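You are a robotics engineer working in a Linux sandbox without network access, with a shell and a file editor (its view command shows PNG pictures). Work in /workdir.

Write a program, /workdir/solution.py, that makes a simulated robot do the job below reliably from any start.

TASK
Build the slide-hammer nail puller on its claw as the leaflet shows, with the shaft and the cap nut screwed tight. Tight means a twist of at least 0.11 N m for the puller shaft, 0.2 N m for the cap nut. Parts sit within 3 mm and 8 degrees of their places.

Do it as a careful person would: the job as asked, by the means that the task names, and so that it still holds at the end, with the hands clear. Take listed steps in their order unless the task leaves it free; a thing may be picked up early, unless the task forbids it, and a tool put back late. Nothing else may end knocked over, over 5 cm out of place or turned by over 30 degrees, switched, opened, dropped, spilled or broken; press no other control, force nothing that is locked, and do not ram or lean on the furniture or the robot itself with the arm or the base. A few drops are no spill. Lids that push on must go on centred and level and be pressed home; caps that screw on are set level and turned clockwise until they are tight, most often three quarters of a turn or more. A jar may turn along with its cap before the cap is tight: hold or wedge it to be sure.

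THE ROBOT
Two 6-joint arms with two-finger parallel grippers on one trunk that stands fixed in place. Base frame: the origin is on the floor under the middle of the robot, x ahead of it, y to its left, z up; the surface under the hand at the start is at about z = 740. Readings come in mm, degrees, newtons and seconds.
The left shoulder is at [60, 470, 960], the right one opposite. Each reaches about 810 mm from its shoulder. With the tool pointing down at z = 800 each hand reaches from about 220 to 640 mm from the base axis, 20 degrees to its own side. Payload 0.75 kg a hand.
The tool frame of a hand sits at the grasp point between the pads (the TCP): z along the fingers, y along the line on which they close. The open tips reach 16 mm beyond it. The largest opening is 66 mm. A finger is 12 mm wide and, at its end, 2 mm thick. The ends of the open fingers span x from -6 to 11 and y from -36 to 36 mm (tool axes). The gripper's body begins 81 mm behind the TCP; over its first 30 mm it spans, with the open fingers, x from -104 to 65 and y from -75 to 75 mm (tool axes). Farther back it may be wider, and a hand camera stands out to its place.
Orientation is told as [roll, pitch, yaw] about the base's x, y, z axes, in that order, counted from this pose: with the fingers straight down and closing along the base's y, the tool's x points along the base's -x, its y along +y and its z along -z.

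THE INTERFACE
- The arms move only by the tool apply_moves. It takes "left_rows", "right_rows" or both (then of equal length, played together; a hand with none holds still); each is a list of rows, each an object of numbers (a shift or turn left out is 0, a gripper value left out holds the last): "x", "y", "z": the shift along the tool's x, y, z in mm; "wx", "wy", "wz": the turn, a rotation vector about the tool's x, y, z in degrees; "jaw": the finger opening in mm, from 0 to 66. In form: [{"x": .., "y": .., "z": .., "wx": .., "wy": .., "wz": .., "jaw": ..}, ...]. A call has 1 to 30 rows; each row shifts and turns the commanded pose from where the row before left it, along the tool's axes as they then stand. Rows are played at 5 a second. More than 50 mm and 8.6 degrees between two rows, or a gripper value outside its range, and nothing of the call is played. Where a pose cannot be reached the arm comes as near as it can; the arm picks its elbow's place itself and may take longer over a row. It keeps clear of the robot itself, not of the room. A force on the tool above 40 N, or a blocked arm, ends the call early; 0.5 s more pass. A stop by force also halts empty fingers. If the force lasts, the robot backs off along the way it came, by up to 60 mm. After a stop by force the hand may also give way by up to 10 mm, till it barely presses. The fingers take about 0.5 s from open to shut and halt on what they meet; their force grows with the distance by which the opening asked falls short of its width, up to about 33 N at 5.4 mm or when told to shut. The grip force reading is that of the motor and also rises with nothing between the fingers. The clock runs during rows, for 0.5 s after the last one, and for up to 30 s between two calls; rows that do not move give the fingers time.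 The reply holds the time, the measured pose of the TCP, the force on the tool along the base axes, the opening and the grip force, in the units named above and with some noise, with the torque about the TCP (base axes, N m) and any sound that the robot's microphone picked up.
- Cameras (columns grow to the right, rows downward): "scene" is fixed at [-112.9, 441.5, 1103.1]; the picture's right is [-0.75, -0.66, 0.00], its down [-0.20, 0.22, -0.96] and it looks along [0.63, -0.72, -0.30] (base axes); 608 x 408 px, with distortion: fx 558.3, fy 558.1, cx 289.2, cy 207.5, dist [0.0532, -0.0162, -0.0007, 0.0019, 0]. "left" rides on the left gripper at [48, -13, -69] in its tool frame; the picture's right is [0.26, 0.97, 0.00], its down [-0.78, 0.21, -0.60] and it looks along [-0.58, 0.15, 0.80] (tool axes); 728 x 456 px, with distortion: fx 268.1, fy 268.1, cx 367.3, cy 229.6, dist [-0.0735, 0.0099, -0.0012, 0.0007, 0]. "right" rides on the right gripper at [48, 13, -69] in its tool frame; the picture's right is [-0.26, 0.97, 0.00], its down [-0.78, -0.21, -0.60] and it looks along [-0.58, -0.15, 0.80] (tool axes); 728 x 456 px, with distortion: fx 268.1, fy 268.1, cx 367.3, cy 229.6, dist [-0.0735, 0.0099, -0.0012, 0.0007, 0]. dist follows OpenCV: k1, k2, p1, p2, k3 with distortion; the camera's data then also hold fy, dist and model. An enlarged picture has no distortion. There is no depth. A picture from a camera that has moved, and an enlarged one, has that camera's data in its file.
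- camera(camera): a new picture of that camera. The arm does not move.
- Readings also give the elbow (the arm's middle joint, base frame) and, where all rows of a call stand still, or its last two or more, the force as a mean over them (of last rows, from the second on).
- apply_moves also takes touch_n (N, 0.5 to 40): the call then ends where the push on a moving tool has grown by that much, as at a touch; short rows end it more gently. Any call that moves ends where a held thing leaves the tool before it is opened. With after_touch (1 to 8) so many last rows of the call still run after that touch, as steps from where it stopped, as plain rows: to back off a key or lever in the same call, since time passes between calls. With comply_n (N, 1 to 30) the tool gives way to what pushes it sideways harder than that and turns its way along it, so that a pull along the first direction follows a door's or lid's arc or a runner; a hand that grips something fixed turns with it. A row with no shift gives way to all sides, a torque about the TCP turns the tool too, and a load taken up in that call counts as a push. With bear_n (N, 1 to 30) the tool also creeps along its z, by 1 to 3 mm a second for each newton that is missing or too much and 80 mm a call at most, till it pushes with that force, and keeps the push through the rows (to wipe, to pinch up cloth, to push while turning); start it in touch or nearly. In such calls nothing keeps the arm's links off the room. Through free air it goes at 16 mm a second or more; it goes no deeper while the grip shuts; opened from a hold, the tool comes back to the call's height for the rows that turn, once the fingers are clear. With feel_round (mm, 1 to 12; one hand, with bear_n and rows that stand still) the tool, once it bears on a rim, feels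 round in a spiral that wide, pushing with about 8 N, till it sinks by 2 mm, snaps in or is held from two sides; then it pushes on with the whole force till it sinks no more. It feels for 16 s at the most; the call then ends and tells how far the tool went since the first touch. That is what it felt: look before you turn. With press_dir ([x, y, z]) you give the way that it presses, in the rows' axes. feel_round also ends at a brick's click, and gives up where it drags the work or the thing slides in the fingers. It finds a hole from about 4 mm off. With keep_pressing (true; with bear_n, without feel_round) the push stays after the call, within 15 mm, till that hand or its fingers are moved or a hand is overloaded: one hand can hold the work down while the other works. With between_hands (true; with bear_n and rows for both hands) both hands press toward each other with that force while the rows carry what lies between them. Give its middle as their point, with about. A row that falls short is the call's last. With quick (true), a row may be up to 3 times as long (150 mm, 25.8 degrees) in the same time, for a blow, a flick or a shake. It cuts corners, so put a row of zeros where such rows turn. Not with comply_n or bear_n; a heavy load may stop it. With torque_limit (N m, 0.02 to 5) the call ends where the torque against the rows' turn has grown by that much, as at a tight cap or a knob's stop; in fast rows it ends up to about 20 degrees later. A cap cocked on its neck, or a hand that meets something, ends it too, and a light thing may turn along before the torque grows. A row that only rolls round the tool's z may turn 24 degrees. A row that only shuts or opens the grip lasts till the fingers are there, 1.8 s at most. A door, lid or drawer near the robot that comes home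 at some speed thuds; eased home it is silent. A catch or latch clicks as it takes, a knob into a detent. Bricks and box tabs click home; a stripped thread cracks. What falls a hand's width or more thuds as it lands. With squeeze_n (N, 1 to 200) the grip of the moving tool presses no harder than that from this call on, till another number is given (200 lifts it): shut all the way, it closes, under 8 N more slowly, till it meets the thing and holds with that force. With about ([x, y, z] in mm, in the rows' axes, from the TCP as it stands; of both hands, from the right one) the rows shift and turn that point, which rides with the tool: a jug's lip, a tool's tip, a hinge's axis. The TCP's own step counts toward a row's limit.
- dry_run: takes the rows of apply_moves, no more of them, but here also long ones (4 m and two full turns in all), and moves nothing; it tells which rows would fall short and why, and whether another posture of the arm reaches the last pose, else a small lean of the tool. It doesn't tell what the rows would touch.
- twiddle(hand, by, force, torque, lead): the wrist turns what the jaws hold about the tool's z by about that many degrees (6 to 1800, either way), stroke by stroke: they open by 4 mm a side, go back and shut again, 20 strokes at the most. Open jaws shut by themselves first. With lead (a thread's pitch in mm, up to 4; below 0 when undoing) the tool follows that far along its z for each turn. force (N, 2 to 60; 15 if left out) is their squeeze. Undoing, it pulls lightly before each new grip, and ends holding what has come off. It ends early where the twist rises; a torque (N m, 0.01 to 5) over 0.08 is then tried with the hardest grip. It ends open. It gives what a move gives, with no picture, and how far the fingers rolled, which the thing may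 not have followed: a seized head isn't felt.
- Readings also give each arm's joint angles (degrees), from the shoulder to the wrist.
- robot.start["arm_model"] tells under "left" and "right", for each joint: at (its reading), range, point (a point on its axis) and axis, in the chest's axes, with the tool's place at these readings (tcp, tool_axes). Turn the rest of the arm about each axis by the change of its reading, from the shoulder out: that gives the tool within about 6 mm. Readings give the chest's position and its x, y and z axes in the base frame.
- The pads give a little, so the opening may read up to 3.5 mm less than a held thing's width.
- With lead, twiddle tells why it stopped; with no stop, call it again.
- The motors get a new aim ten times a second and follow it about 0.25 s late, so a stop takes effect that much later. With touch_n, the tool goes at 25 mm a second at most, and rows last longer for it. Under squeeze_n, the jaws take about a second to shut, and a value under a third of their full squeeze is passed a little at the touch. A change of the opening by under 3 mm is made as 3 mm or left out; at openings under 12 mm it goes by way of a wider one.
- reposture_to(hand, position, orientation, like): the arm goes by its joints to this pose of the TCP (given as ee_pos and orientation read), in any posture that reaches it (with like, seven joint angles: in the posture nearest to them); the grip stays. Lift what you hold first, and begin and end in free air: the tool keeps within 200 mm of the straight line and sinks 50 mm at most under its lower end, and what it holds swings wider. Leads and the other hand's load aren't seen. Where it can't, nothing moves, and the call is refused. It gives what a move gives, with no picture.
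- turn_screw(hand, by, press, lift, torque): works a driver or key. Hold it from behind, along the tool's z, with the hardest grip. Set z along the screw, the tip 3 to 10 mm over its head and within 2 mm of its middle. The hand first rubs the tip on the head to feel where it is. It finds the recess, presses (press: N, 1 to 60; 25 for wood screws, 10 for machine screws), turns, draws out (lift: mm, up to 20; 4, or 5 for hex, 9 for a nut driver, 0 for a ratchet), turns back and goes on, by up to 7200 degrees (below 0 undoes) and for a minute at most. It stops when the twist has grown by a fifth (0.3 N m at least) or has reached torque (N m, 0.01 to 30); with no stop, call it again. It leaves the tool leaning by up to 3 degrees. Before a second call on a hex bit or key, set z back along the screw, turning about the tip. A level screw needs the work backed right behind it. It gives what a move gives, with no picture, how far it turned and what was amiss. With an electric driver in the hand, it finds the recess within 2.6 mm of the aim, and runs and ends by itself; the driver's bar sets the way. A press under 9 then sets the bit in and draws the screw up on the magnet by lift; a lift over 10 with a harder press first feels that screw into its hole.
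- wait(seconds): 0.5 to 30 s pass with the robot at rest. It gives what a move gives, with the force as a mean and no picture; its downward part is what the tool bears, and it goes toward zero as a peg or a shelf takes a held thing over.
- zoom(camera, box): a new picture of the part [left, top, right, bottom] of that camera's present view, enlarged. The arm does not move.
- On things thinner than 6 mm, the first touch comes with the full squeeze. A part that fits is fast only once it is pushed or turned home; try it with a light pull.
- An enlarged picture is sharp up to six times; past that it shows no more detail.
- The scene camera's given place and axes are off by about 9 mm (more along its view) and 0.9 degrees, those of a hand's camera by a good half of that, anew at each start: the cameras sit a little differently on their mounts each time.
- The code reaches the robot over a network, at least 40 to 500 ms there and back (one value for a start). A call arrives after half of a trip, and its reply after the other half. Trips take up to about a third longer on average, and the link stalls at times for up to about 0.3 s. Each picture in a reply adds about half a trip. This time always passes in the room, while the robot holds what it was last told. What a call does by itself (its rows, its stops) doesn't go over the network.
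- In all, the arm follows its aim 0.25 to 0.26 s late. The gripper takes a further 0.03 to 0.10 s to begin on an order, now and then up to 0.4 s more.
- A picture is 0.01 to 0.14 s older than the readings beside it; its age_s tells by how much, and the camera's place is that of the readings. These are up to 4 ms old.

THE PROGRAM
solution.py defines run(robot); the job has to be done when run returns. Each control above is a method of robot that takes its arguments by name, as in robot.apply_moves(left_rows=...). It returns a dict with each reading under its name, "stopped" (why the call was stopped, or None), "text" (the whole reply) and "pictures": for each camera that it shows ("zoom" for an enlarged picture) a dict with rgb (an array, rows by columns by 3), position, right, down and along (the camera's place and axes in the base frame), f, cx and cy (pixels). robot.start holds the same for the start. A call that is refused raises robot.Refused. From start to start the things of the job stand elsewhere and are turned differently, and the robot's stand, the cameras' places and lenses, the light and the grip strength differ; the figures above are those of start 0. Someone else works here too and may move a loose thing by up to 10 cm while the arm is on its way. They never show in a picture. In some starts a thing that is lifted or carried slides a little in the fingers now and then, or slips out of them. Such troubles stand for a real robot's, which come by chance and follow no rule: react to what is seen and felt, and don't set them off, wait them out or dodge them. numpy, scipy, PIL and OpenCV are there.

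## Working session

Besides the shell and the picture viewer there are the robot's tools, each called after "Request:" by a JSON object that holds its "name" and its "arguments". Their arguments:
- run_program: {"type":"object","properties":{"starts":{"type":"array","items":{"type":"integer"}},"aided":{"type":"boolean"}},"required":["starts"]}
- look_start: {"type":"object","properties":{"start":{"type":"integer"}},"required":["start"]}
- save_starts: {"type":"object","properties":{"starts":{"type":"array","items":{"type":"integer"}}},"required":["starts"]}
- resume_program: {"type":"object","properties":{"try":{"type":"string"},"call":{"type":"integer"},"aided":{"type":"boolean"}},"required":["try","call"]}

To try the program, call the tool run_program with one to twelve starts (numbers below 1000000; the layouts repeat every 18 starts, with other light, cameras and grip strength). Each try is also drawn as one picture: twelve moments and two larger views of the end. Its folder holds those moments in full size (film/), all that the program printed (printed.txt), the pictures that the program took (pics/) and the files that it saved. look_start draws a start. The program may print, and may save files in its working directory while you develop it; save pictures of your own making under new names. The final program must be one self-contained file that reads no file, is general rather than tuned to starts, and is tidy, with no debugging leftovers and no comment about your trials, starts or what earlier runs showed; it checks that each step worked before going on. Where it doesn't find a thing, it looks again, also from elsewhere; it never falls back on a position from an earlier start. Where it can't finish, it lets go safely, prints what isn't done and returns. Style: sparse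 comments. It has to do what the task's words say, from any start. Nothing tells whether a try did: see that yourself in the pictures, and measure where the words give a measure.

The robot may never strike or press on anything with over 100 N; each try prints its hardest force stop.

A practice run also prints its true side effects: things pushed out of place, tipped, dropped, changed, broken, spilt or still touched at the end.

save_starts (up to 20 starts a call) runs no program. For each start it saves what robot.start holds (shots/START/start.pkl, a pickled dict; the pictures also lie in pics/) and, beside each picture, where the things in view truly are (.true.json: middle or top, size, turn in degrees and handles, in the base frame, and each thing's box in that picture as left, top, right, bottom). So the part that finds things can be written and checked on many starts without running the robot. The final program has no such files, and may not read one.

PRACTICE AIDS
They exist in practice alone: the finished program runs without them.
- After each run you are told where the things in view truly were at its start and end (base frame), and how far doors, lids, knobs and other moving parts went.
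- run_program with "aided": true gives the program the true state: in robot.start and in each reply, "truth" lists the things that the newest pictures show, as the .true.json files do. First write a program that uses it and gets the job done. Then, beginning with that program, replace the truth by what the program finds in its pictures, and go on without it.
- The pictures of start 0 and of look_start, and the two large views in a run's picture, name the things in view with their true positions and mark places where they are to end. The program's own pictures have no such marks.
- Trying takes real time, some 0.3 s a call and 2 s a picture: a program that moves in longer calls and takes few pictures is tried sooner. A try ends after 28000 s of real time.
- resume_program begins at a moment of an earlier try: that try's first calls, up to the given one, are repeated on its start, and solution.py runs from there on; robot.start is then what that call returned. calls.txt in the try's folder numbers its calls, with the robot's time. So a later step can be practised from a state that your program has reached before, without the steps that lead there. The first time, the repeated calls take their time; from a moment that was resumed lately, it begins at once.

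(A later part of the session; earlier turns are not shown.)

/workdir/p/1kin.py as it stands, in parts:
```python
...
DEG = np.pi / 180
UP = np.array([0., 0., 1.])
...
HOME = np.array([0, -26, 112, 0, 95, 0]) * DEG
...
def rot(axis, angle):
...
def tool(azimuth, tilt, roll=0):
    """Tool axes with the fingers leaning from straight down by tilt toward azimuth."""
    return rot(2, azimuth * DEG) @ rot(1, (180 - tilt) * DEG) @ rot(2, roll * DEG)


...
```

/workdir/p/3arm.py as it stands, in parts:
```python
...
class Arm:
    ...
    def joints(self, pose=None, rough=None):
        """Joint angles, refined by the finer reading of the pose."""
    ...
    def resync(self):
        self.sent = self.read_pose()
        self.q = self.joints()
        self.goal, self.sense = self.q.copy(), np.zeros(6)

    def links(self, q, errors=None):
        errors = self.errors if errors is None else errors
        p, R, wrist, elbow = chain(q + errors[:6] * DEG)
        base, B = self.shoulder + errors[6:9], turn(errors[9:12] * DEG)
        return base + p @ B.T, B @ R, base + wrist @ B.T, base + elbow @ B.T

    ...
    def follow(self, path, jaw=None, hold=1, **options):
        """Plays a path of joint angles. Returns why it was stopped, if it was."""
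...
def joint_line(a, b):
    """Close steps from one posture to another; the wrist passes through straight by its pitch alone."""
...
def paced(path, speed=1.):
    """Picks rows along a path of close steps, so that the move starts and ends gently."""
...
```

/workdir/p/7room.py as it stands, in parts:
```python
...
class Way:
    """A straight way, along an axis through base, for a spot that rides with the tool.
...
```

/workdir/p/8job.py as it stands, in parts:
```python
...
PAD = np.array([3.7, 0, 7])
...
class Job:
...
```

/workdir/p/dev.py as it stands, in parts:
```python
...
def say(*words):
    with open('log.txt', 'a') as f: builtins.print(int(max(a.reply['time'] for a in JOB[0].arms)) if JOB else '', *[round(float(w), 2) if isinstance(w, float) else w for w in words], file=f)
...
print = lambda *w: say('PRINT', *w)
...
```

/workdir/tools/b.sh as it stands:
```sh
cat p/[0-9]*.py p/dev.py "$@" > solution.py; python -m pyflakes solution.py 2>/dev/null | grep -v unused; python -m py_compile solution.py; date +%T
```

```bash
cd /workdir; grep -v ' way ' runs/019_start35/log.txt | cut -c1-260 | sed -n 1,40p; cat tools/sh.py; cat tools/off.py
```

```text
90 calibration [286 183 177 228 437 140 317 349 166  48 306 262 197 140 272 394 145 307 313 109  64 277] 0.23 slip [0.1 0.1 0.1 0.  0.  0. ] 
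 [ 1.   0.2 -0.9 -2.   1.5  0.1  0.1  0.6  0.  -0.1  0.2  0.1 -0.9 -0.3 12.4  0.   0.1  0. ] 
 [ 1.   0.5 -0.3 -1.8 -1.4 -1.4 -0.1 -0.6 -0.   0.  -0.2  0.1  8.5  2.  -7.5 -0.1  0.3 -0.1]
90 spots [('anvil r', [415.0, -268.0], 0.82), ('anvil r', [365.0, -16.0], 0.75), ('rubber ', [433.0, -28.0], 0.84), ('rubber ', [498.0, -35.0], 0.64), ('rubber ', [405.0, 580.0], 0.57), ('sliding', [280.0, -329.0], 0.73), ('stop co', [487.0, -321.0], 0.81), ('
90 level [ 0.7 -0.  -0.1] [ 0.1 -0.  -0.2  0.4 -0.3 -0.   0.2 -0.1  0.1 -0.1 -0.  -0.1]
90 spots [('anvil r', [415.0, -268.0], 0.82), ('rubber ', [433.0, -28.0], 0.84), ('rubber ', [500.0, -35.0], 0.62), ('sliding', [280.0, -328.0], 0.73), ('stop co', [487.0, -321.0], 0.81), ('brass f', [555.0, -180.0], 0.78), ('brass f', [343.0, 111.0], 0.78), (
90 lying [(0.37, [290.0, -272.0, 760.0], 90), (0.5, [290.0, -42.0, 760.0], -90), (0.13, [185.0, 146.0, 760.0], 83), (0.19, [202.0, 355.0, 760.0], -90), (0.31, [294.0, -270.0, 748.0], 90), (0.4, [293.0, -49.0, 748.0], -90), (0.15, [203.0, 231.0, 748.0], 98), (0
125 confirm 0 puller shaft share 0.06 moved [0. 0. 0.] lean [0. 0. 0.]
125 PRINT Trying again: the puller shaft is no longer where it was.
137 search 1 puller shaft share 0 moved None lean [ 0.  57.3 57.3]
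137 lying [(0.29, [294.0, -268.0, 760.0], 92), (0.32, [291.0, -41.0, 760.0], -90), (0.09, [172.0, -243.0, 760.0], 84), (0.1, [194.0, 54.0, 760.0], -92), (0.18, [300.0, -267.0, 748.0], 87), (0.2, [303.0, -87.0, 748.0], -90), (0.08, [310.0, -199.0, 748.0], 102),
141 lying 2 puller shaft share 0.5 moved [0. 0. 0.] lean [0. 0. 0.]
150 confirm 3 puller shaft share 0.11 moved [-0.1 -1.8  0. ] lean [0.1 0.  0. ]
150 PRINT Trying again: the puller shaft is no longer where it was.
162 search 4 puller shaft share 0 moved None lean [-0.3 57.3 57.5]
162 lying [(0.29, [294.0, -270.0, 760.0], 92), (0.32, [291.0, -40.0, 760.0], -90), (0.09, [171.0, -239.0, 760.0], 84), (0.08, [194.0, 55.0, 760.0], -93), (0.18, [300.0, -267.0, 748.0], 87), (0.19, [305.0, -69.0, 748.0], -91), (0.09, [310.0, -200.0, 748.0], 102
166 lying 5 puller shaft share 0.51 moved [0. 0. 0.] lean [0. 0. 0.]
175 confirm 6 puller shaft share 0.06 moved [ 0.4 -1.7  0. ] lean [-0. -0.  0.]
175 PRINT Trying again: the puller shaft is no longer where it was.
187 search 7 puller shaft share 0 moved None lean [-0.3 57.3 57.5]
187 lying [(0.29, [294.0, -270.0, 760.0], 92), (0.33, [291.0, -41.0, 760.0], -90), (0.1, [172.0, -247.0, 760.0], 84), (0.09, [194.0, 54.0, 760.0], -92), (0.18, [300.0, -267.0, 748.0], 87), (0.19, [305.0, -70.0, 748.0], -90), (0.09, [310.0, -200.0, 748.0], 102)
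191 lying 8 puller shaft share 0.51 moved [0. 0. 0.] lean [0. 0. 0.]
199 confirm 9 puller shaft share 0.07 moved [-0.2 -1.7  0. ] lean [0.1 0.  0. ]
199 PRINT Trying again: the puller shaft is no longer where it was.
211 search 10 puller shaft share 0 moved None lean [-0.2 57.3 57.5]
211 lying [(0.28, [294.0, -271.0, 760.0], 92), (0.32, [292.0, -40.0, 760.0], -90), (0.1, [172.0, -248.0, 760.0], 85), (0.09, [194.0, 53.0, 760.0], -93), (0.18, [301.0, -267.0, 748.0], 87), (0.19, [306.0, -68.0, 748.0], -90), (0.09, [310.0, -201.0, 748.0], 102)
215 lying 11 puller shaft share 0.51 moved [0. 0. 0.] lean [0. 0. 0.]
224 confirm 12 puller shaft share 0.07 moved [-0.5 -1.4  0. ] lean [0.2 0.  0. ]
224 PRINT Trying again: the puller shaft is no longer where it was.
236 search 13 puller shaft share 0 moved None lean [-0.2 57.3 57.5]
236 lying [(0.29, [294.0, -272.0, 760.0], 92), (0.33, [291.0, -40.0, 760.0], -90), (0.1, [172.0, -244.0, 760.0], 85), (0.09, [195.0, 54.0, 760.0], -93), (0.18, [300.0, -267.0, 748.0], 87), (0.2, [305.0, -72.0, 748.0], -91), (0.1, [309.0, -194.0, 748.0], 102), 
240 lying 14 puller shaft share 0.51 moved [0. 0. 0.] lean [0. 0. 0.]
249 confirm 15 puller shaft share 0.07 moved [-0.3 -1.5  0. ] lean [0.1 0.  0. ]
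249 PRINT Trying again: the puller shaft is no longer where it was.
261 search 16 puller shaft share 0 moved None lean [-0.3 57.3 57.5]
261 lying [(0.29, [293.0, -273.0, 760.0], 92), (0.33, [291.0, -40.0, 760.0], -90), (0.09, [172.0, -250.0, 760.0], 85), (0.07, [195.0, 54.0, 760.0], -93), (0.18, [300.0, -267.0, 748.0], 87), (0.2, [305.0, -69.0, 748.0], -91), (0.09, [310.0, -200.0, 748.0], 102)
265 lying 17 puller shaft share 0.51 moved [0. 0. 0.] lean [0. 0. 0.]
273 confirm 18 puller shaft share 0.1 moved [-0.2 -1.8  0. ] lean [0.1 0.  0. ]
273 PRINT Trying again: the puller shaft is no longer where it was.
285 search 19 puller shaft share 0 moved None lean [-0.2 57.3 57.5]
exec(open('/workdir/tools/off.py').read())
P=kit()
def shots(run,tag=None):
    for f in sorted(glob.glob(f'/workdir/runs/{run}/shot*.pkl')):
        d=pickle.load(open(f,'rb'))
        if tag and d['tag']!=tag: continue
        d['f']=f[14:-4]; vs=[]
        for w in d['views']:
            v=View.__new__(View); v.__dict__.update(w); v.rgb=cv2.imdecode(w['png'],1); v.free=cv2.imdecode(w['free'],0); v.size=np.array(v.rgb.shape[1::-1]); v.fields={}; vs.append(v)
        d['views']=vs
        a=Arm.__new__(Arm); a.pose=lambda d=d:d['pose']; a.get=lambda w,d=d:d['opening']; d['hides']=a.hides; d['P']=P[d['part']]
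        ref=d['fit'][0]+d['fit'][1]*d['P'].height/2
        T=[t for t in d['truth'] or [] if t['name']==d['P'].name]
        d['T']=min(T,key=lambda t:norm(t['centre']-ref)) if T else None
        yield d
import glob,json,time,sys,pickle
exec(''.join(open(f).read() for f in sorted(glob.glob('/workdir/p/[0-9]*.py'))+['/workdir/p/dev.py']))
del print; say=print
def truth(k):
    T={}
    for f in glob.glob(f'/workdir/shots/{k%18}/pics/*.true.json'):
        d=json.load(open(f))
        for t in (d if isinstance(d,list) else d.get('things',d)): T[(t['name'],tuple(t.get('centre',t.get('middle'))))]=1
    return [(n,np.array(c)) for n,c in sorted(T)]
class Rb: pass
def load(k,cal=True):
    f=sorted(glob.glob(f'/workdir/runs/*_start{k}/survey.pkl'))[-1]; start,out=pickle.load(open(f,'rb')); rb=Rb(); rb.start=start
    arms=[Arm(rb,h) for h in('left','right')]; A={a.name:a for a in arms}; views=[]
    for h,r,pic in out: A[h].reply=r; A[h].note_mount(View(pic))
    for h,r,pic in out: A[h].reply=r; views.append(A[h].adopt(View(pic)))
    for a in arms: a.free=mask_fingers([v for v in views if v.arm is a])
    for v in views: v.free=v.arm.free
    c=f'/tmp/cal{k}.pkl'
    if cal=='new' or not glob.glob(c):
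        X=calibrate(arms,views); pickle.dump(([a.errors for a in arms],[(v.p,v.R) for v in views],X),open(c,'wb'))
    E,PR,arms[0].X=pickle.load(open(c,'rb'))
    for a,e in zip(arms,E): a.errors=e
    for v,(p,R) in zip(views,PR): v.p,v.R=p,R
    return arms,views
def save(ims,f='/tmp/a.png',W=1500):
    x=y=h=0;pos=[]; ims=[np.clip(i if i.ndim==3 else np.dstack([i]*3),0,255).astype(np.uint8) for i in ims]
    for i in ims:
        if x+i.shape[1]>W: x=0;y+=h;h=0
        pos.append((x,y));x+=i.shape[1]+3;h=max(h,i.shape[0]+3)
    M=np.zeros((y+h,max(p[0]+i.shape[1] for p,i in zip(pos,ims)),3),np.uint8)
    for (x,y),i in zip(pos,ims): M[y:y+i.shape[0],x:x+i.shape[1]]=i
    cv2.imwrite(f,M[...,::-1])
ALL=[0,1,3,5,7,9,11,13,15,16]

def draw(v,items,reach=None,px=360,at=None):
    im=v.rgb; x0=y0=0; sc=1
    if reach:
        c=v.project(at); d=reach*v.focal[0]/norm(at-v.p); sc=px/(2*d); x0,y0=c-d
        im=cv2.warpAffine(im,np.array([[sc,0,-x0*sc],[0,sc,-y0*sc]]),(px,px),flags=cv2.INTER_CUBIC)
    im=np.ascontiguousarray((255*(im/255.)**.7).astype(np.uint8))
    for (prof,o,a),col in zip(items,[(0,255,0),(255,0,255),(0,200,255)]):
        R=frame(a); X,T,w=outline(prof,(v.p-o)@R)
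        for u in (v.project(o+X@R.T)-[x0,y0])*sc: cv2.circle(im,(int(u[0]*16),int(u[1]*16)),12,col,-1,cv2.LINE_AA,4)
    return im
```

```bash
cd /workdir; grep -v ' way ' runs/019_start20/log.txt | cut -c1-220 | sed -n 8,40p; head -c 1500 runs/019_start20/calls.txt
```

```text
80 relay rubber buffer (array([537. , -66.7, 740. ]), array([0., 0., 1.])) (array([ 288., -360.,  740.]), array([0., 0., 1.]))
116 confirm 0 rubber buffer share 0.69 moved [-0.2  0.6  0.4] lean [ 0.  0. -0.]
123 picked rubber buffer right F [0.4 0.  1.4] T [-0.03, 0.06, -0.05] o 23.4  [('rubber bu', [535.0, -67.0, 745.0], 125.0, 0, [740.0, 750.0])]
140 confirm 1 rubber buffer share 0.7 moved [0.3 0.3 0.2] lean [-0. -0. -0.]
153 confirm 2 puller shaft share 0.46 moved [-0.8  0.   0. ] lean [ 0.2 -0.   0. ]
161 picked puller shaft right F [-0.3 -1.2  8. ] T [-0.01, 0.1, 0.0] o 11.0  [('puller sh', [285.0, -160.0, 760.0], 180.0, 90, [751.0, 769.0])]
163 mount puller shaft right 32.0 [ 0.  0. 15.] -1 35.8
180 OFF left [ -3.2 -13.1  26.6   6.6  -1.2 -16.9] [ -85.8   46.5   81.4   74.8   63.9 -120.6]
182 OFF left [ -4.1 -13.2  26.6   6.5  -0.9 -16.7] [ -85.8   46.5   81.4   74.8   63.9 -120.6]
185 OFF left [ -4.  -13.2  26.8   6.7  -1.1 -16.7] [ -85.8   46.5   81.4   74.8   63.9 -120.6]
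188 OFF left [ -4.  -13.2  26.9   6.8  -1.2 -16.7] [ -85.8   46.5   81.4   74.8   63.9 -120.6]
188 PRINT Trying again: the left arm does not get to its place.
194 OFF left [25.7  0.3  2.7 -1.3 -1.5 27.5] [  0. -26. 112.   0.  95.   0.]
196 OFF left [26.1  0.7  1.2 -1.5 -1.4 27.4] [  0. -26. 112.   0.  95.   0.]
199 OFF left [26.3  0.4  1.3 -1.6 -1.3 27.7] [  0. -26. 112.   0.  95.   0.]
202 OFF left [26.4  0.5  1.4 -1.6 -1.5 27.7] [  0. -26. 112.   0.  95.   0.]
202 PRINT Trying again: the left arm does not get to its place.
202 ROUTE right 13.92 [13.9 33.4] 2 21
220 confirm 3 puller shaft share 0.48 moved [-0.5 -5.   0. ] lean [-0.1  0.   0. ]
222 OFF left [26.1  0.6  1.2 -1.7 -1.2 27.4] [  0. -26. 112.   0.  95.   0.]
224 OFF left [26.   0.6  1.1 -1.7 -1.2 27.3] [  0. -26. 112.   0.  95.   0.]
227 OFF left [26.3  0.5  1.5 -1.6 -1.6 27.6] [  0. -26. 112.   0.  95.   0.]
231 OFF left [25.7  0.7  1.3 -1.4 -1.4 27. ] [  0. -26. 112.   0.  95.   0.]
231 PRINT Trying again: the left arm does not get to its place.
233 OFF left [26.   0.5  1.1 -1.7 -0.9 27.2] [  0. -26. 112.   0.  95.   0.]
235 OFF left [26.3  0.6  1.2 -1.8 -1.4 27.7] [  0. -26. 112.   0.  95.   0.]
238 OFF left [26.2  0.6  1.3 -1.6 -1.5 27.4] [  0. -26. 112.   0.  95.   0.]
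241 OFF left [26.1  0.8  1.1 -1.6 -1.4 27.5] [  0. -26. 112.   0.  95.   0.]
241 PRINT Trying again: the left arm does not get to its place.
243 OFF left [26.   0.5  1.4 -1.6 -1.6 27. ] [  0. -26. 112.   0.  95.   0.]
245 OFF left [26.2  0.4  1.4 -1.7 -1.5 27.8] [  0. -26. 112.   0.  95.   0.]
248 OFF left [26.   0.5  1.4 -1.5 -1.5 27.3] [  0. -26. 112.   0.  95.   0.]
252 OFF left [25.9  0.8  1.2 -1.5 -1.4 27.6] [  0. -26. 112.   0.  95.   0.]
1 3.4 s apply_moves
2 5.4 s apply_moves
3 8.1 s apply_moves
4 8.2 s camera
5 12.6 s apply_moves
6 12.7 s camera
7 16.5 s apply_moves
8 16.6 s camera
9 19.4 s apply_moves
10 19.5 s camera
11 21.7 s apply_moves
12 21.8 s camera
13 24.4 s apply_moves
14 24.5 s camera
15 26.5 s apply_moves
16 26.6 s camera
17 30.0 s apply_moves
18 30.1 s camera
19 33.5 s apply_moves
20 33.5 s camera
21 35.6 s apply_moves
22 35.6 s camera
23 39.5 s apply_moves
24 39.5 s camera
25 43.0 s apply_moves
26 45.8 s apply_moves
27 45.9 s camera
28 50.3 s apply_moves
29 50.3 s camera
30 54.2 s apply_moves
31 54.2 s camera
32 57.0 s apply_moves
33 57.1 s camera
34 59.3 s apply_moves
35 59.4 s camera
36 62.0 s apply_moves
37 62.1 s camera
38 64.1 s apply_moves
39 64.2 s camera
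40 67.6 s apply_moves
41 67.7 s camera
42 71.1 s apply_moves
43 71.2 s camera
44 73.2 s apply_moves
45 73.2 s camera
46 77.1 s apply_moves
47 77.1 s camera
48 80.5 s apply_moves
49 114.7 s apply_moves
50 114.8 s zoom
51 116.0 s wait
52 117.2 s apply_moves
53 118.3 s apply_moves
54 119.3 s apply_moves
55 120.3 s apply_moves
56 121.3 s apply_moves
57 123.7 s apply_moves
58 125.3 s apply_moves
59 130.8 s apply_moves
60 132.0 s apply_moves
61 133.0 s apply_moves
62 133.9 s apply_moves
63 134.9 s apply_moves
64 135.9 s apply_moves
65 136.7 s apply_moves
66 137.8 s apply_moves
67 139.2 s apply_moves
68 139.3 s zoom
69 140.5 s wait
70 149.2 s apply_moves
71 152.0 s apply_moves
72 152.0 s camera
73 153.2 s wait
74 154.2 s apply_moves
75 155.2 
```

```bash
cd /workdir; grep -v ' way ' runs/019_start18/log.txt | cut -c1-200 | grep -B7 -A1 -m1 OFF;  grep -v ' way ' runs/019_start24/log.txt | cut -c1-200 | grep -B4 -A4 -m1 OFF
```

```text
309 stroke [3, 1, -5, -1, 0, 0] [-0.6  1.4 -1.6] [ 1.1 -1.  -2.9] puller shaft right F [-2.1 -4.5 -0.1] T [-0.07, -0.08, 0.07] o 11.2  [('puller sh', [451.0, -151.0, 888.0], 68.0, 0, [773.0, 1004.0])]
325 stroke [2, -1, 0, -1, 2, 2] [-0.9  2.2 -1.3] [ 1.9 -1.4 -2.5] puller shaft right F [-3.2 -5.1  1.7] T [-0.09, -0.03, 0.1] o 11.2  [('puller sh', [451.0, -150.0, 888.0], -68.0, 0, [772.0, 1003.0])]
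341 stroke [4, 7, -4, -1, 3, 4] [-0.2  2.  -2. ] [ 1.9 -1.2 -3.5] puller shaft right F [-4.1 -3.8  1.6] T [0.0, -0.01, 0.12] o 11.2  [('puller sh', [451.0, -150.0, 887.0], 157.0, 0, [772.0, 1003.0])]
358 stroke [4, 7, -2, 2, -1, -1] [-0.1  1.8 -2.7] [ 1.1 -0.6 -4. ] puller shaft right F [-2.8 -3.5 -0.4] T [0.12, 0.0, 0.06] o 11.2  [('puller sh', [451.0, -150.0, 887.0], 21.0, 0, [771.0, 1002.0])]
374 stroke [0, 2, 0, -3, -5, -2] [-0.5  2.4 -3.8] [ 1.6 -1.1 -4.9] puller shaft right F [-3.5 -4.8  0.1] T [0.03, -0.04, 0.06] o 10.9  [('puller sh', [451.0, -150.0, 886.0], -115.0, 0, [771.0, 1002.0]
390 stroke [3, 1, -5, 1, -3, 4] [-0.1  1.7 -2.1] [ 1.6 -0.7 -4. ] puller shaft right F [-2.9 -4.5  1.4] T [0.0, -0.11, 0.11] o 10.9  [('puller sh', [452.0, -150.0, 886.0], 108.0, 1, [770.0, 1002.0])]
405 stroke [-1, 3, 3, 12, 13] [ 0.   1.1 -4.7] [ 2.1 -0.3 -6. ] puller shaft right F [-0.9 -3.3  0.2] T [0.16, -0.02, 0.19] o 10.9  [('puller sh', [450.0, -150.0, 886.0], 34.0, 0, [770.0, 1001.0])]
415 OFF right [   5.9  -25.4   32.6 -107.3  -73.9  140.1] [  14.    47.1   81.4   54.8   73.  -126.7]
426 OFF right [  6.6 -26.2  31.3 -49.2 -71.7  82.7] [  14.    47.1   81.4   54.8   73.  -126.7]
430 stroke [5, 3, -1, 2, 4, 3] [ 0.9  0.7 -4.1] [ 0.2  1.  -5.6] puller shaft right F [-3.7 -4.4  1.3] T [0.03, -0.12, 0.05] o 11.2  [('puller sh', [452.0, -100.0, 886.0], -105.0, 1, [771.0, 1002.0])]
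446 stroke [-1, 9, -4, 8, 5, 1] [ 1.   0.9 -4.1] [ 0.2  1.1 -6.1] puller shaft right F [-3.4 -4.4  0.8] T [-0.01, -0.07, 0.03] o 11.2  [('puller sh', [451.0, -100.0, 886.0], 120.0, 1, [770.0, 1002.0])
463 stroke [2, 4, -1, 2, 7, 4] [ 1.2  0.4 -4.5] [ 1.8  0.2 -6.4] puller shaft right F [-3.4 -4.8  0.7] T [0.13, -0.09, 0.07] o 11.0  [('puller sh', [451.0, -99.0, 886.0], 43.0, 0, [770.0, 1001.0])]
474 stroke [13, 11] [ 0.6  0.8 -4.7] [ 1.1  2.  -5. ] puller shaft right F [0.8 1.  1.2] T [0.1, 0.13, 0.15] o 11.1  [('puller sh', [451.0, -99.0, 886.0], 43.0, 1, [770.0, 1001.0])]
482 OFF right [  3.7 -17.5  25.3 -86.4 -66.7 109.7] [  18.7   46.1   83.7   61.9   65.5 -120.8]
487 right arm stopped in row 11 (right hand): the force on the tool passed its limit at 40 N (the readings are from after th [ 553.2 -252.1  831.2]
487 OFF right [  -3.7   -3.4   18.7 -107.7  -85.3  116.9] [  18.7   46.1   83.7   61.9   65.5 -120.8]
487 ROUTE right 1.37 [ 1.4 21.3] 2 59
508 reach puller shaft right 1 50 137.81 47.81 [ 0.8 -0.7  1.3]
```

```bash
cd /workdir; cat > /tmp/e1.py <<'E'

def run(robot):
    job = Job(robot); JOB.append(job)
    L, Rr = job.arms
    real = robot.apply_moves
    def go(arm, q, speed=1., txt=True):
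        q = np.array(q) * DEG
        path = paced(joint_line(arm.goal, q), speed)
        arm.follow(path)
        off = (arm.q - q) / DEG
        say(arm.name, 'to', q / DEG, 'off', off, len(path), {k: v for k, v in arm.reply.items() if not k.startswith(('left', 'right', 'chest', 'text', 'pictures'))})
        if abs(off).max() > 5:
            say(arm.reply['text'][:600]); say('path q4', path[:, 4] / DEG)
            arm.resync()
    go(L, HOME / DEG); go(Rr, HOME / DEG)
    go(L, [-85.8, 10, 81.4, 74.8, 63.9, -120.6])
    go(L, [-85.8, 46.5, 81.4, 74.8, 63.9, -120.6])
    go(L, HOME / DEG)
    rng = np.random.default_rng(1)
    for k in range(10):
        a = np.r_[rng.uniform(10, 40), rng.uniform(-15, 0), rng.uniform(100, 120), rng.uniform(-70, 0), rng.uniform(-50, -20), rng.uniform(0, 60)]
        b = np.r_[rng.uniform(0, 20), rng.uniform(0, 10), rng.uniform(70, 90), rng.uniform(30, 70), rng.uniform(50, 75), rng.uniform(-130, -100)]
        go(Rr, a); go(Rr, b)
    say('END')
E
sh tools/b.sh /tmp/e1.py
```

```text
09:20:28
```

Request:
{"name": "run_program", "arguments": {"starts": [18]}}

```text
start 18: the program ran to its end; ended at 118 s after 25 calls; force stops 0; side effects: none; picture: runs/020_start18/film.png
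truly, at the start (base frame, mm): anvil ring middle [377.0, -218.0, 744.0], turned -48.0 degrees; rubber buffer middle [576.0, -166.0, 745.0], turned 172.0 degrees; sliding weight middle [591.0, -274.0, 769.0], turned -4.0 degrees; stop collar middle [591.0, -56.0, 746.0], turned -120.0 degrees; brass ferrule middle [364.0, -285.0, 744.0], turned -63.0 degrees; leather grip middle [341.0, 50.0, 749.0], turned -34.0 degrees; white spacer middle [429.0, -294.0, 744.0], turned 81.0 degrees; leather grip middle [487.0, -355.0, 749.0], turned -12.0 degrees; brass ferrule middle [489.0, -289.0, 744.0], turned 21.0 degrees; puller shaft middle [286.0, -161.0, 760.0], turned 180.0 degrees; cap nut middle [343.0, -17.0, 750.0], turned 81.0 degrees; tote end middle [410.0, -477.0, 827.0], turned -90.0 degrees; puller claw middle [450.0, -131.0, 765.0], turned -90.0 degrees; wax middle [315.0, 175.0, 749.0], turned -78.0 degrees; pins middle [405.0, 175.0, 749.0], turned -95.0 degrees; tote end middle [410.0, -519.0, 827.0], turned -90.0 degrees
truly, at the end (base frame, mm): anvil ring middle [377.0, -218.0, 744.0], turned -48.0 degrees; rubber buffer middle [576.0, -166.0, 745.0], turned 172.0 degrees; sliding weight middle [591.0, -274.0, 769.0], turned -4.0 degrees; stop collar middle [591.0, -56.0, 746.0], turned -120.0 degrees; brass ferrule middle [364.0, -285.0, 744.0], turned -63.0 degrees; leather grip middle [341.0, 50.0, 749.0], turned -34.0 degrees; white spacer middle [429.0, -294.0, 744.0], turned 81.0 degrees; leather grip middle [487.0, -355.0, 749.0], turned -12.0 degrees; brass ferrule middle [489.0, -289.0, 744.0], turned 21.0 degrees; puller shaft middle [286.0, -161.0, 760.0], turned 180.0 degrees; cap nut middle [343.0, -17.0, 750.0], turned 81.0 degrees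; blue card box left front ear middle [324.0, 491.0, 741.0], turned to -0.0 degrees (shut 90.0, open 0.0); blue card box inner wall middle [272.0, 380.0, 741.0], turned to 0.0 degrees (shut 90.0, open 0.0); blue card box wall top middle [299.0, 380.0, 741.0], turned to -0.0 degrees (shut 90.0, open 0.0); blue card box front wall middle [326.0, 380.0, 741.0], turned to -0.0 degrees (shut 90.0, open 0.0); blue card box left side middle [419.0, 491.0, 741.0], turned to 0.0 degrees (shut 90.0, open 0.0)
truly, parts that move: blue card box left front ear turns from 90 (shut) to 0 (open) degrees: -0 at the start, -0 to -0 on the way, -0 at the end; blue card box inner wall turns from 90 (shut) to 0 (open) degrees: 0 at the start, 0 to 0 on the way, 0 at the end; blue card box wall top turns from 90 (shut) to 0 (open) degrees: -0 at the start, -0 to -0 on the way, -0 at the end; blue card box front wall turns from 90 (shut) to 0 (open) degrees: -0 at the start, -0 to -0 on the way, -0 at the end; blue card box left side turns from 90 (shut) to 0 (open) degrees: 0 at the start, 0 to 0 on the way, 0 at the end
```

```bash
cd /workdir; cat runs/020_start18/log.txt | sed 's/  */ /g' | cut -c1-700
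```

```text
3 left to [ 0. -26. 112. 0. 95. 0.] off [ 1.4 0.2 1.2 -0.7 -0.9 1.4] 15 {'stopped': None, 'time': 3.9}
5 right to [ 0. -26. 112. 0. 95. 0.] off [ 0.3 0.4 -0.4 0.3 0.3 -0.1] 5 {'stopped': None, 'time': 5.9}
10 left to [ -85.8 10. 81.4 74.8 63.9 -120.6] off [-0.1 0.1 0.6 1.1 -0.5 -1.2] 17 {'stopped': None, 'time': 10.3}
13 left to [ -85.8 46.5 81.4 74.8 63.9 -120.6] off [-0.2 -1. -0.1 1.3 -0.4 -1.1] 10 {'stopped': None, 'time': 13.3}
18 left to [ 0. -26. 112. 0. 95. 0.] off [ 1.9 0.5 1. -1.4 -0.9 2.2] 19 {'stopped': None, 'time': 18.1}
22 right to [ 25.4 -0.7 102.9 -3.6 -40.6 25.4] off [-0.2 0.3 0.1 -0.4 0.3 0.1] 18 {'stopped': None, 'time': 22.7}
28 right to [ 16.6 4.1 81. 31.1 68.8 -113.9] off [ 0.1 0.2 0.2 0.5 0.2 -0.4] 22 {'stopped': None, 'time': 28.1}
33 right to [ 19.9 -3.2 106.1 -38.3 -46. 24.2] off [-0.4 0.3 0.3 -0.6 -0.7 0.4] 21 {'stopped': None, 'time': 33.3}
38 right to [ 4.1 2.6 85. 41.2 62.1 -100.6] off [-0. 0.5 -0.3 0.4 0.4 -0.4] 18 {'stopped': None, 'time': 38.0}
43 right to [ 38.8 -4.1 110.8 -50.6 -45.2 58.2] off [-0.2 0.3 0.3 -0.4 0.1 -0.2] 20 {'stopped': None, 'time': 43.0}
48 right to [ 10.3 1.2 82.5 61.1 65.3 -102.5] off [ 0.1 0.1 0.4 -0.1 -0. -0.3] 21 {'stopped': None, 'time': 48.2}
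53 right to [ 11.2 -7.1 109.2 -65.6 -30.8 51.2] off [ 0. 0.4 0.4 0.9 0. -1. ] 19 {'stopped': None, 'time': 53.0}
57 right to [ 11.9 2.6 86.8 50.4 62.8 -107.4] off [-0.4 0.4 0.5 0.4 -0.2 -0.8] 19 {'stopped': None, 'time': 57.9}
63 right to [ 14.4 -2.7 113.7 -14.9 -44.3 48.1] off [-0.3 0.2 -0.2 -0.5 0.3 0.6] 22 {'stopped': None, 'time': 63.3}
68 right to [ 3.8 0.8 87.1 64.5 71.9 -115.8] off [ 0.4 0.2 0.6 0. -0.1 -0.5] 23 {'stopped': None, 'time': 68.9}
73 right to [ 18.2 -14.9 112.9 -19.6 -24.9 16.9] off [ 0. 0.3 0.1 0.5 0.3 -0.4] 18 {'stopped': None, 'time': 73.5}
77 right to [ 4.3 6.4 86.1 68.5 53.8 -115.5] off [ 0.1 0.4 0.1 0.3 0.2 -0.4] 16 {'stopped': None, 'time': 77.7}
82 right to [ 36.8 -8.7 111.8 -68.3 -29.8 55.1] off [ 0.2 -0.2 0.4 -0.5 0.4 0.1] 19 {'stopped': None, 'time': 82.5}
87 right to [ 16.5 8.9 83.2 39.8 69.2 -123.6] off [ 0.3 0.8 -0.6 -0.1 0.1 0.3] 21 {'stopped': None, 'time': 87.7}
92 right to [ 34.9 -14.1 116.5 -58.5 -38.7 19. ] off [-0.2 0.8 -0.4 -0.6 -0.1 0. ] 20 {'stopped': None, 'time': 92.7}
97 right to [ 13.8 1.8 77.9 30.2 56.6 -117.4] off [ 0.1 0.3 0.1 0.1 0.2 -0.4] 17 {'stopped': None, 'time': 97.1}
102 right to [ 13.2 -5.5 107.6 -19.2 -30.4 25.9] off [-0.1 0.4 -0. -0.6 0.2 0.6] 20 {'stopped': None, 'time': 102.1}
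107 right to [ 17.3 6.3 86.2 43.7 63.6 -124.1] off [-0.3 0.4 -0. -0.1 -0.1 0.1] 21 {'stopped': None, 'time': 107.3}
112 right to [ 39.9 -11.4 105.1 -64.9 -42.3 45.8] off [ 0.3 0.6 -0.1 -0.4 0.3 -0.1] 21 {'stopped': None, 'time': 112.6}
117 right to [ 14. 1.3 77.5 46.8 66.6 -116.3] off [ 0.2 0.6 -0.3 -0. 0.2 0.1] 21 {'stopped': None, 'time': 117.8}
117 END
```

```bash
cd /workdir; cat > /tmp/e1.py <<'E'

def run(robot):
    job = Job(robot); JOB.append(job)
    L, Rr = job.arms
    def go(arm, q, speed=1.):
        q = np.array(q) * DEG
        path = paced(joint_line(arm.goal, q), speed)
        arm.follow(path)
        off = (arm.q - q) / DEG
        say(arm.name, 'to', q / DEG, 'off', off, len(path))
        if abs(off).max() > 5:
            say(arm.reply['text'][:400]); say('path q4', path[:, 4] / DEG)
            arm.resync()
    go(L, HOME / DEG); go(Rr, HOME / DEG)
    def rows(rs):
        r = robot.apply_moves(right_rows=rs); Rr.reply = r
        say(r['stopped'], r['right_ee_pos'], r['text'][:500].split('time:')[0])
    rows([dict(x=-40)] * 12 + [dict(x=40)] * 4)
    rows([dict(x=0)] * 2)
    rows([dict(x=40)] * 4)
    Rr.resync(); go(Rr, HOME / DEG)
    # as in start 20
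    way = Way(Rr, np.array([3.7, 0, 8]) - 82 * tool(0, 75)[2], tool(0, 75), np.array([450., -150, 770]), UP, [4, 8, 44], [0, 0, 15]); way.azimuth = 32; way.bend = -1
    go(Rr, way.joints(44.) / DEG); go(Rr, way.joints(22.) / DEG)
    go(L, [-85.8, 10, 81.4, 74.8, 63.9, -120.6])
    go(L, [-85.8, 46.5, 81.4, 74.8, 63.9, -120.6])
    say('L', L.links(L.q), 'R', Rr.links(Rr.q))
    go(L, HOME / DEG)
    for az in (0, 20, 40, 60):
      for tilt in (55, 75):
        way = Way(Rr, PAD, tool(0, tilt), np.array([450., -150, 870]), UP, [0], [0]); way.bend = -1; way.offset = 12 * UP - 55 * rot(2, az * DEG)[:, 0]
        a = way.joints(0., az) / DEG
        if not np.isfinite(a).all(): continue
        go(Rr, a); go(Rr, [14, 40.1, 81.4, 54.8, 73, -126.7], 0.5)
    say('END')
E
sh tools/b.sh /tmp/e1.py
```

```text
09:22:31
```

Request:
{"name": "run_program", "arguments": {"starts": [20]}}

```text
start 20: the program ran to its end; ended at 124 s after 34 calls; force stops 0; side effects: none; picture: runs/021_start20/film.png
truly, at the start (base frame, mm): anvil ring middle [595.0, -302.0, 744.0], turned 131.0 degrees; rubber buffer middle [534.0, -66.0, 745.0], turned 124.0 degrees; sliding weight middle [430.0, -274.0, 769.0], turned -27.0 degrees; stop collar middle [346.0, -9.0, 746.0], turned 52.0 degrees; brass ferrule middle [491.0, 76.0, 744.0], turned -45.0 degrees; leather grip middle [287.0, 61.0, 749.0], turned -130.0 degrees; white spacer middle [463.0, -40.0, 744.0], turned 89.0 degrees; leather grip middle [447.0, -344.0, 749.0], turned 138.0 degrees; brass ferrule middle [348.0, -178.0, 744.0], turned 115.0 degrees; puller shaft middle [286.0, -161.0, 760.0], turned 180.0 degrees; cap nut middle [425.0, 14.0, 750.0], turned -114.0 degrees; tote end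 middle [410.0, -477.0, 827.0], turned -90.0 degrees; tote end middle [410.0, -519.0, 827.0], turned -90.0 degrees; wax middle [315.0, 175.0, 749.0], turned -78.0 degrees; cross divider middle [410.0, -561.0, 770.0], turned -90.0 degrees; pins middle [405.0, 175.0, 749.0], turned -95.0 degrees
truly, at the end (base frame, mm): anvil ring middle [595.0, -302.0, 744.0], turned 131.0 degrees; rubber buffer middle [534.0, -66.0, 745.0], turned 124.0 degrees; sliding weight middle [430.0, -274.0, 769.0], turned -27.0 degrees; stop collar middle [346.0, -9.0, 746.0], turned 52.0 degrees; brass ferrule middle [491.0, 76.0, 744.0], turned -45.0 degrees; leather grip middle [287.0, 61.0, 749.0], turned -130.0 degrees; white spacer middle [463.0, -40.0, 744.0], turned 89.0 degrees; leather grip middle [447.0, -344.0, 749.0], turned 138.0 degrees; brass ferrule middle [348.0, -178.0, 744.0], turned 115.0 degrees; puller shaft middle [286.0, -161.0, 760.0], turned 180.0 degrees; cap nut middle [425.0, 14.0, 750.0], turned -114.0 degrees; puller claw middle [450.0, -131.0, 765.0], turned -90.0 degrees; nail puller leaflet middle [738.0, -109.0, 873.0], turned -90.0 degrees; tote end middle [410.0, -477.0, 827.0], turned -90.0 degrees; blue card box left front ear middle [324.0, 491.0, 741.0], turned to -0.0 degrees (shut 90.0, open 0.0); tote end middle [410.0, -519.0, 827.0], turned -90.0 degrees
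truly, parts that move: blue card box left front ear turns from 90 (shut) to 0 (open) degrees: -0 at the start, -0 to -0 on the way, -0 at the end; blue card box inner wall turns from 90 (shut) to 0 (open) degrees: 0 at the start, 0 to 0 on the way, 0 at the end; blue card box wall top turns from 90 (shut) to 0 (open) degrees: -0 at the start, -0 to -0 on the way, -0 at the end
```

```bash
cd /workdir; cat runs/021_start20/log.txt | sed 's/  */ /g' | cut -c1-700
```

```text
3 left to [ 0. -26. 112. 0. 95. 0.] off [ 1.1 0.8 0.5 -1.1 -0.9 1.2] 13
5 right to [ 0. -26. 112. 0. 95. 0.] off [ 0.3 0.3 0.5 0.6 -0.6 0. ] 6
7 None [575.0, -471.3, 1064.5] 
8 None [575.4, -471.1, 1064.6] 
10 None [417.7, -467.2, 1063.7] 
12 right to [ 0. -26. 112. 0. 95. 0.] off [-0.8 -0. -0.5 0.1 0.5 -0.8] 5
16 right to [ 34.4 21.4 130.3 -16.6 -47.5 8.1] off [-0.6 -0.6 0.2 -0.3 0.5 -0.6] 16
17 right to [ 40.4 25.4 130.6 3.2 -51. -1.3] off [-0.7 -0.7 0.3 -0.1 0.3 -1.1] 3
21 left to [ -85.8 10. 81.4 74.8 63.9 -120.6] off [-0.2 -0.2 0.5 0.4 0. -0.4] 17
24 left to [ -85.8 46.5 81.4 74.8 63.9 -120.6] off [-0.3 -0.6 -0. 0.5 -0.4 -0.3] 10
24 L (array([269.1, -56.3, 853.8]), array([[-0.4, 0.2, 0.9],
 [ 0.1, 1. , -0.2],
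 [-0.9, -0. , -0.5]]), array([ 93.7, -24.8, 943.9]), array([ 77.5, 213.3, 1125.6])) R (array([ 447.2, -159.3, 882.9]), array([[-0.2, -0.6, 0.8],
 [-0.2, 0.8, 0.6],
 [-1. , -0. , -0.3]]), array([ 293.6, -276.1, 934.5]), array([ 198.2, -355.3, 1207.6]))
29 left to [ 0. -26. 112. 0. 95. 0.] off [ 0.8 0.5 0.8 -1.3 -0.6 1.1] 19
31 right to [ 62.3 19.5 117.5 98.9 -47.2 -55.4] off [-0.5 -0.6 0.7 -0.5 -0.5 -0.9] 9
39 right to [ 14. 40.1 81.4 54.8 73. -126.7] off [-0.1 -0.4 -0.4 -0.9 0.3 0.4] 33
44 right to [ 66.9 28. 121.1 77.8 -65.4 -31.3] off [-0.6 -0.2 0.4 -0.3 -0.6 -0.5] 19
53 right to [ 14. 40.1 81.4 54.8 73. -126.7] off [ 0. -0.6 0.2 -0.7 -0.3 0.3] 36
56 right to [ 53.4 11.9 130.4 67. -29.3 -43.4] off [-11.5 7.6 -13.3 -14.8 29.9 -13.1] 16
56 time: 56.7
left_ee_pos: [276.9, 469.1, 1070.1]
left_orientation: [-1.4, 1.9, -0.4]
left_wrist_force: [1.1, -0.4, 0.4]
left_wrist_torque: [0.05, 0.01, 0.02]
left_opening: 66.0
left_grasp_force: 0.1
left_joint angles: [-1.0, -25.6, 0.0, 113.1, 1.3, 94.5, -1.3]
left_elbow: [-16.1, 469.0, 1256.0]
right_ee_pos: [430.1, -135.7, 858.5]
right_orientation: [-3.4, -42.9, 47.6]
right_wrist_force: [4.2, 2.6, 
56 path q4 [ 69.6 62.9 56.2 49.5 42.7 35.9 29. 22.1 15.1 8.1 1.1 -6. -12.7 -19.3 -26. -29.3]
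61 right to [ 14. 40.1 81.4 54.8 73. -126.7] off [ 0.1 -0.7 -0. 0.6 0.3 -0.1] 21
66 right to [ 57. 21.5 136.5 43.2 -58. -15.4] off [-0.1 -0.8 -0.4 0.7 0.2 -0.9] 18
74 right to [ 14. 40.1 81.4 54.8 73. -126.7] off [ 0.1 -0.5 -0.2 0.5 0.4 0.3] 35
78 right to [ 38.9 9.1 135.1 -2.8 -19.2 2. ] off [-0. -0.9 0. 0.6 0.4 -0.2] 17
86 right to [ 14. 40.1 81.4 54.8 73. -126.7] off [ 0.2 -0.6 -0.2 0.6 -0. 0. ] 32
91 right to [ 38.7 19.2 142.2 -1.5 -56.5 0.5] off [-0.1 -1.1 -0.1 -0.1 1. -0. ] 19
100 right to [ 14. 40.1 81.4 54.8 73. -126.7] off [ 0.3 -0.6 -0.1 0.6 0.1 0. ] 37
105 right to [ 24.6 12.3 129.8 -69.8 -30.4 44.7] off [-0. -0.8 -0. -0.3 0.1 0.8] 21
111 right to [ 14. 40.1 81.4 54.8 73. -126.7] off [ 2.5 -20.1 31.2 -127.2 -105.1 132.9] 41
111 time: 111.5
left_ee_pos: [276.5, 469.2, 1070.5]
left_orientation: [-1.4, 1.8, -0.4]
left_wrist_force: [-0.5, -0.7, 0.6]
left_wrist_torque: [-0.04, -0.02, 0.02]
left_opening: 66.0
left_grasp_force: 0.0
left_joint angles: [-1.1, -25.8, 0.0, 113.1, 1.4, 94.5, -1.4]
left_elbow: [-17.1, 469.0, 1256.0]
right_ee_pos: [535.9, -223.6, 928.0]
right_orientation: [-54.6, -38.4, 117.3]
right_wrist_force: [-3.1
111 path q4 [-29.3 -27.2 -24.9 -22.6 -20.1 -17.6 -15.1 -12.5 -10. -6.7 -3. 0.7 4.4 8.2 11.4 14.6 17.8 20.9 24.1 27.2 30.4 33.5 36.4 39.2 41.8 44.4 46.8 49.1 51.4 53.6 55.6 57.7 59.7 61.6 63.4 65.3
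 67.1 68.8 70.5 72.2 73. ]
113 right to [ 20.9 21.8 135.8 -45.8 -58.3 16.5] off [-0.5 0.5 -1. -0.2 -0.1 -0.1] 8
123 right to [ 14. 40.1 81.4 54.8 73. -126.7] off [-0.1 0. -0.4 0.1 -0.4 -0.2] 42
123 END
```

```bash
cd /workdir; ls runs/021_start20/film/; python - <<'E'
import cv2,glob
f=sorted(glob.glob('/workdir/runs/021_start20/film/*'))
ims=[cv2.imread(x) for x in f]
print([i.shape for i in ims][:14])
import numpy as np
cv2.imwrite('/tmp/a.png',np.hstack([ims[2],ims[5]]))
E
```

```text
00_0s.png
01_12s.png
02_17s.png
03_32s.png
04_45s.png
05_57s.png
06_66s.png
07_79s.png
08_91s.png
09_106s.png
10_112s.png
11_124s.png
[(400, 640, 3), (400, 640, 3), (400, 640, 3), (400, 640, 3), (400, 640, 3), (400, 640, 3), (400, 640, 3), (400, 640, 3), (400, 640, 3), (400, 640, 3), (400, 640, 3), (400, 640, 3)]
```

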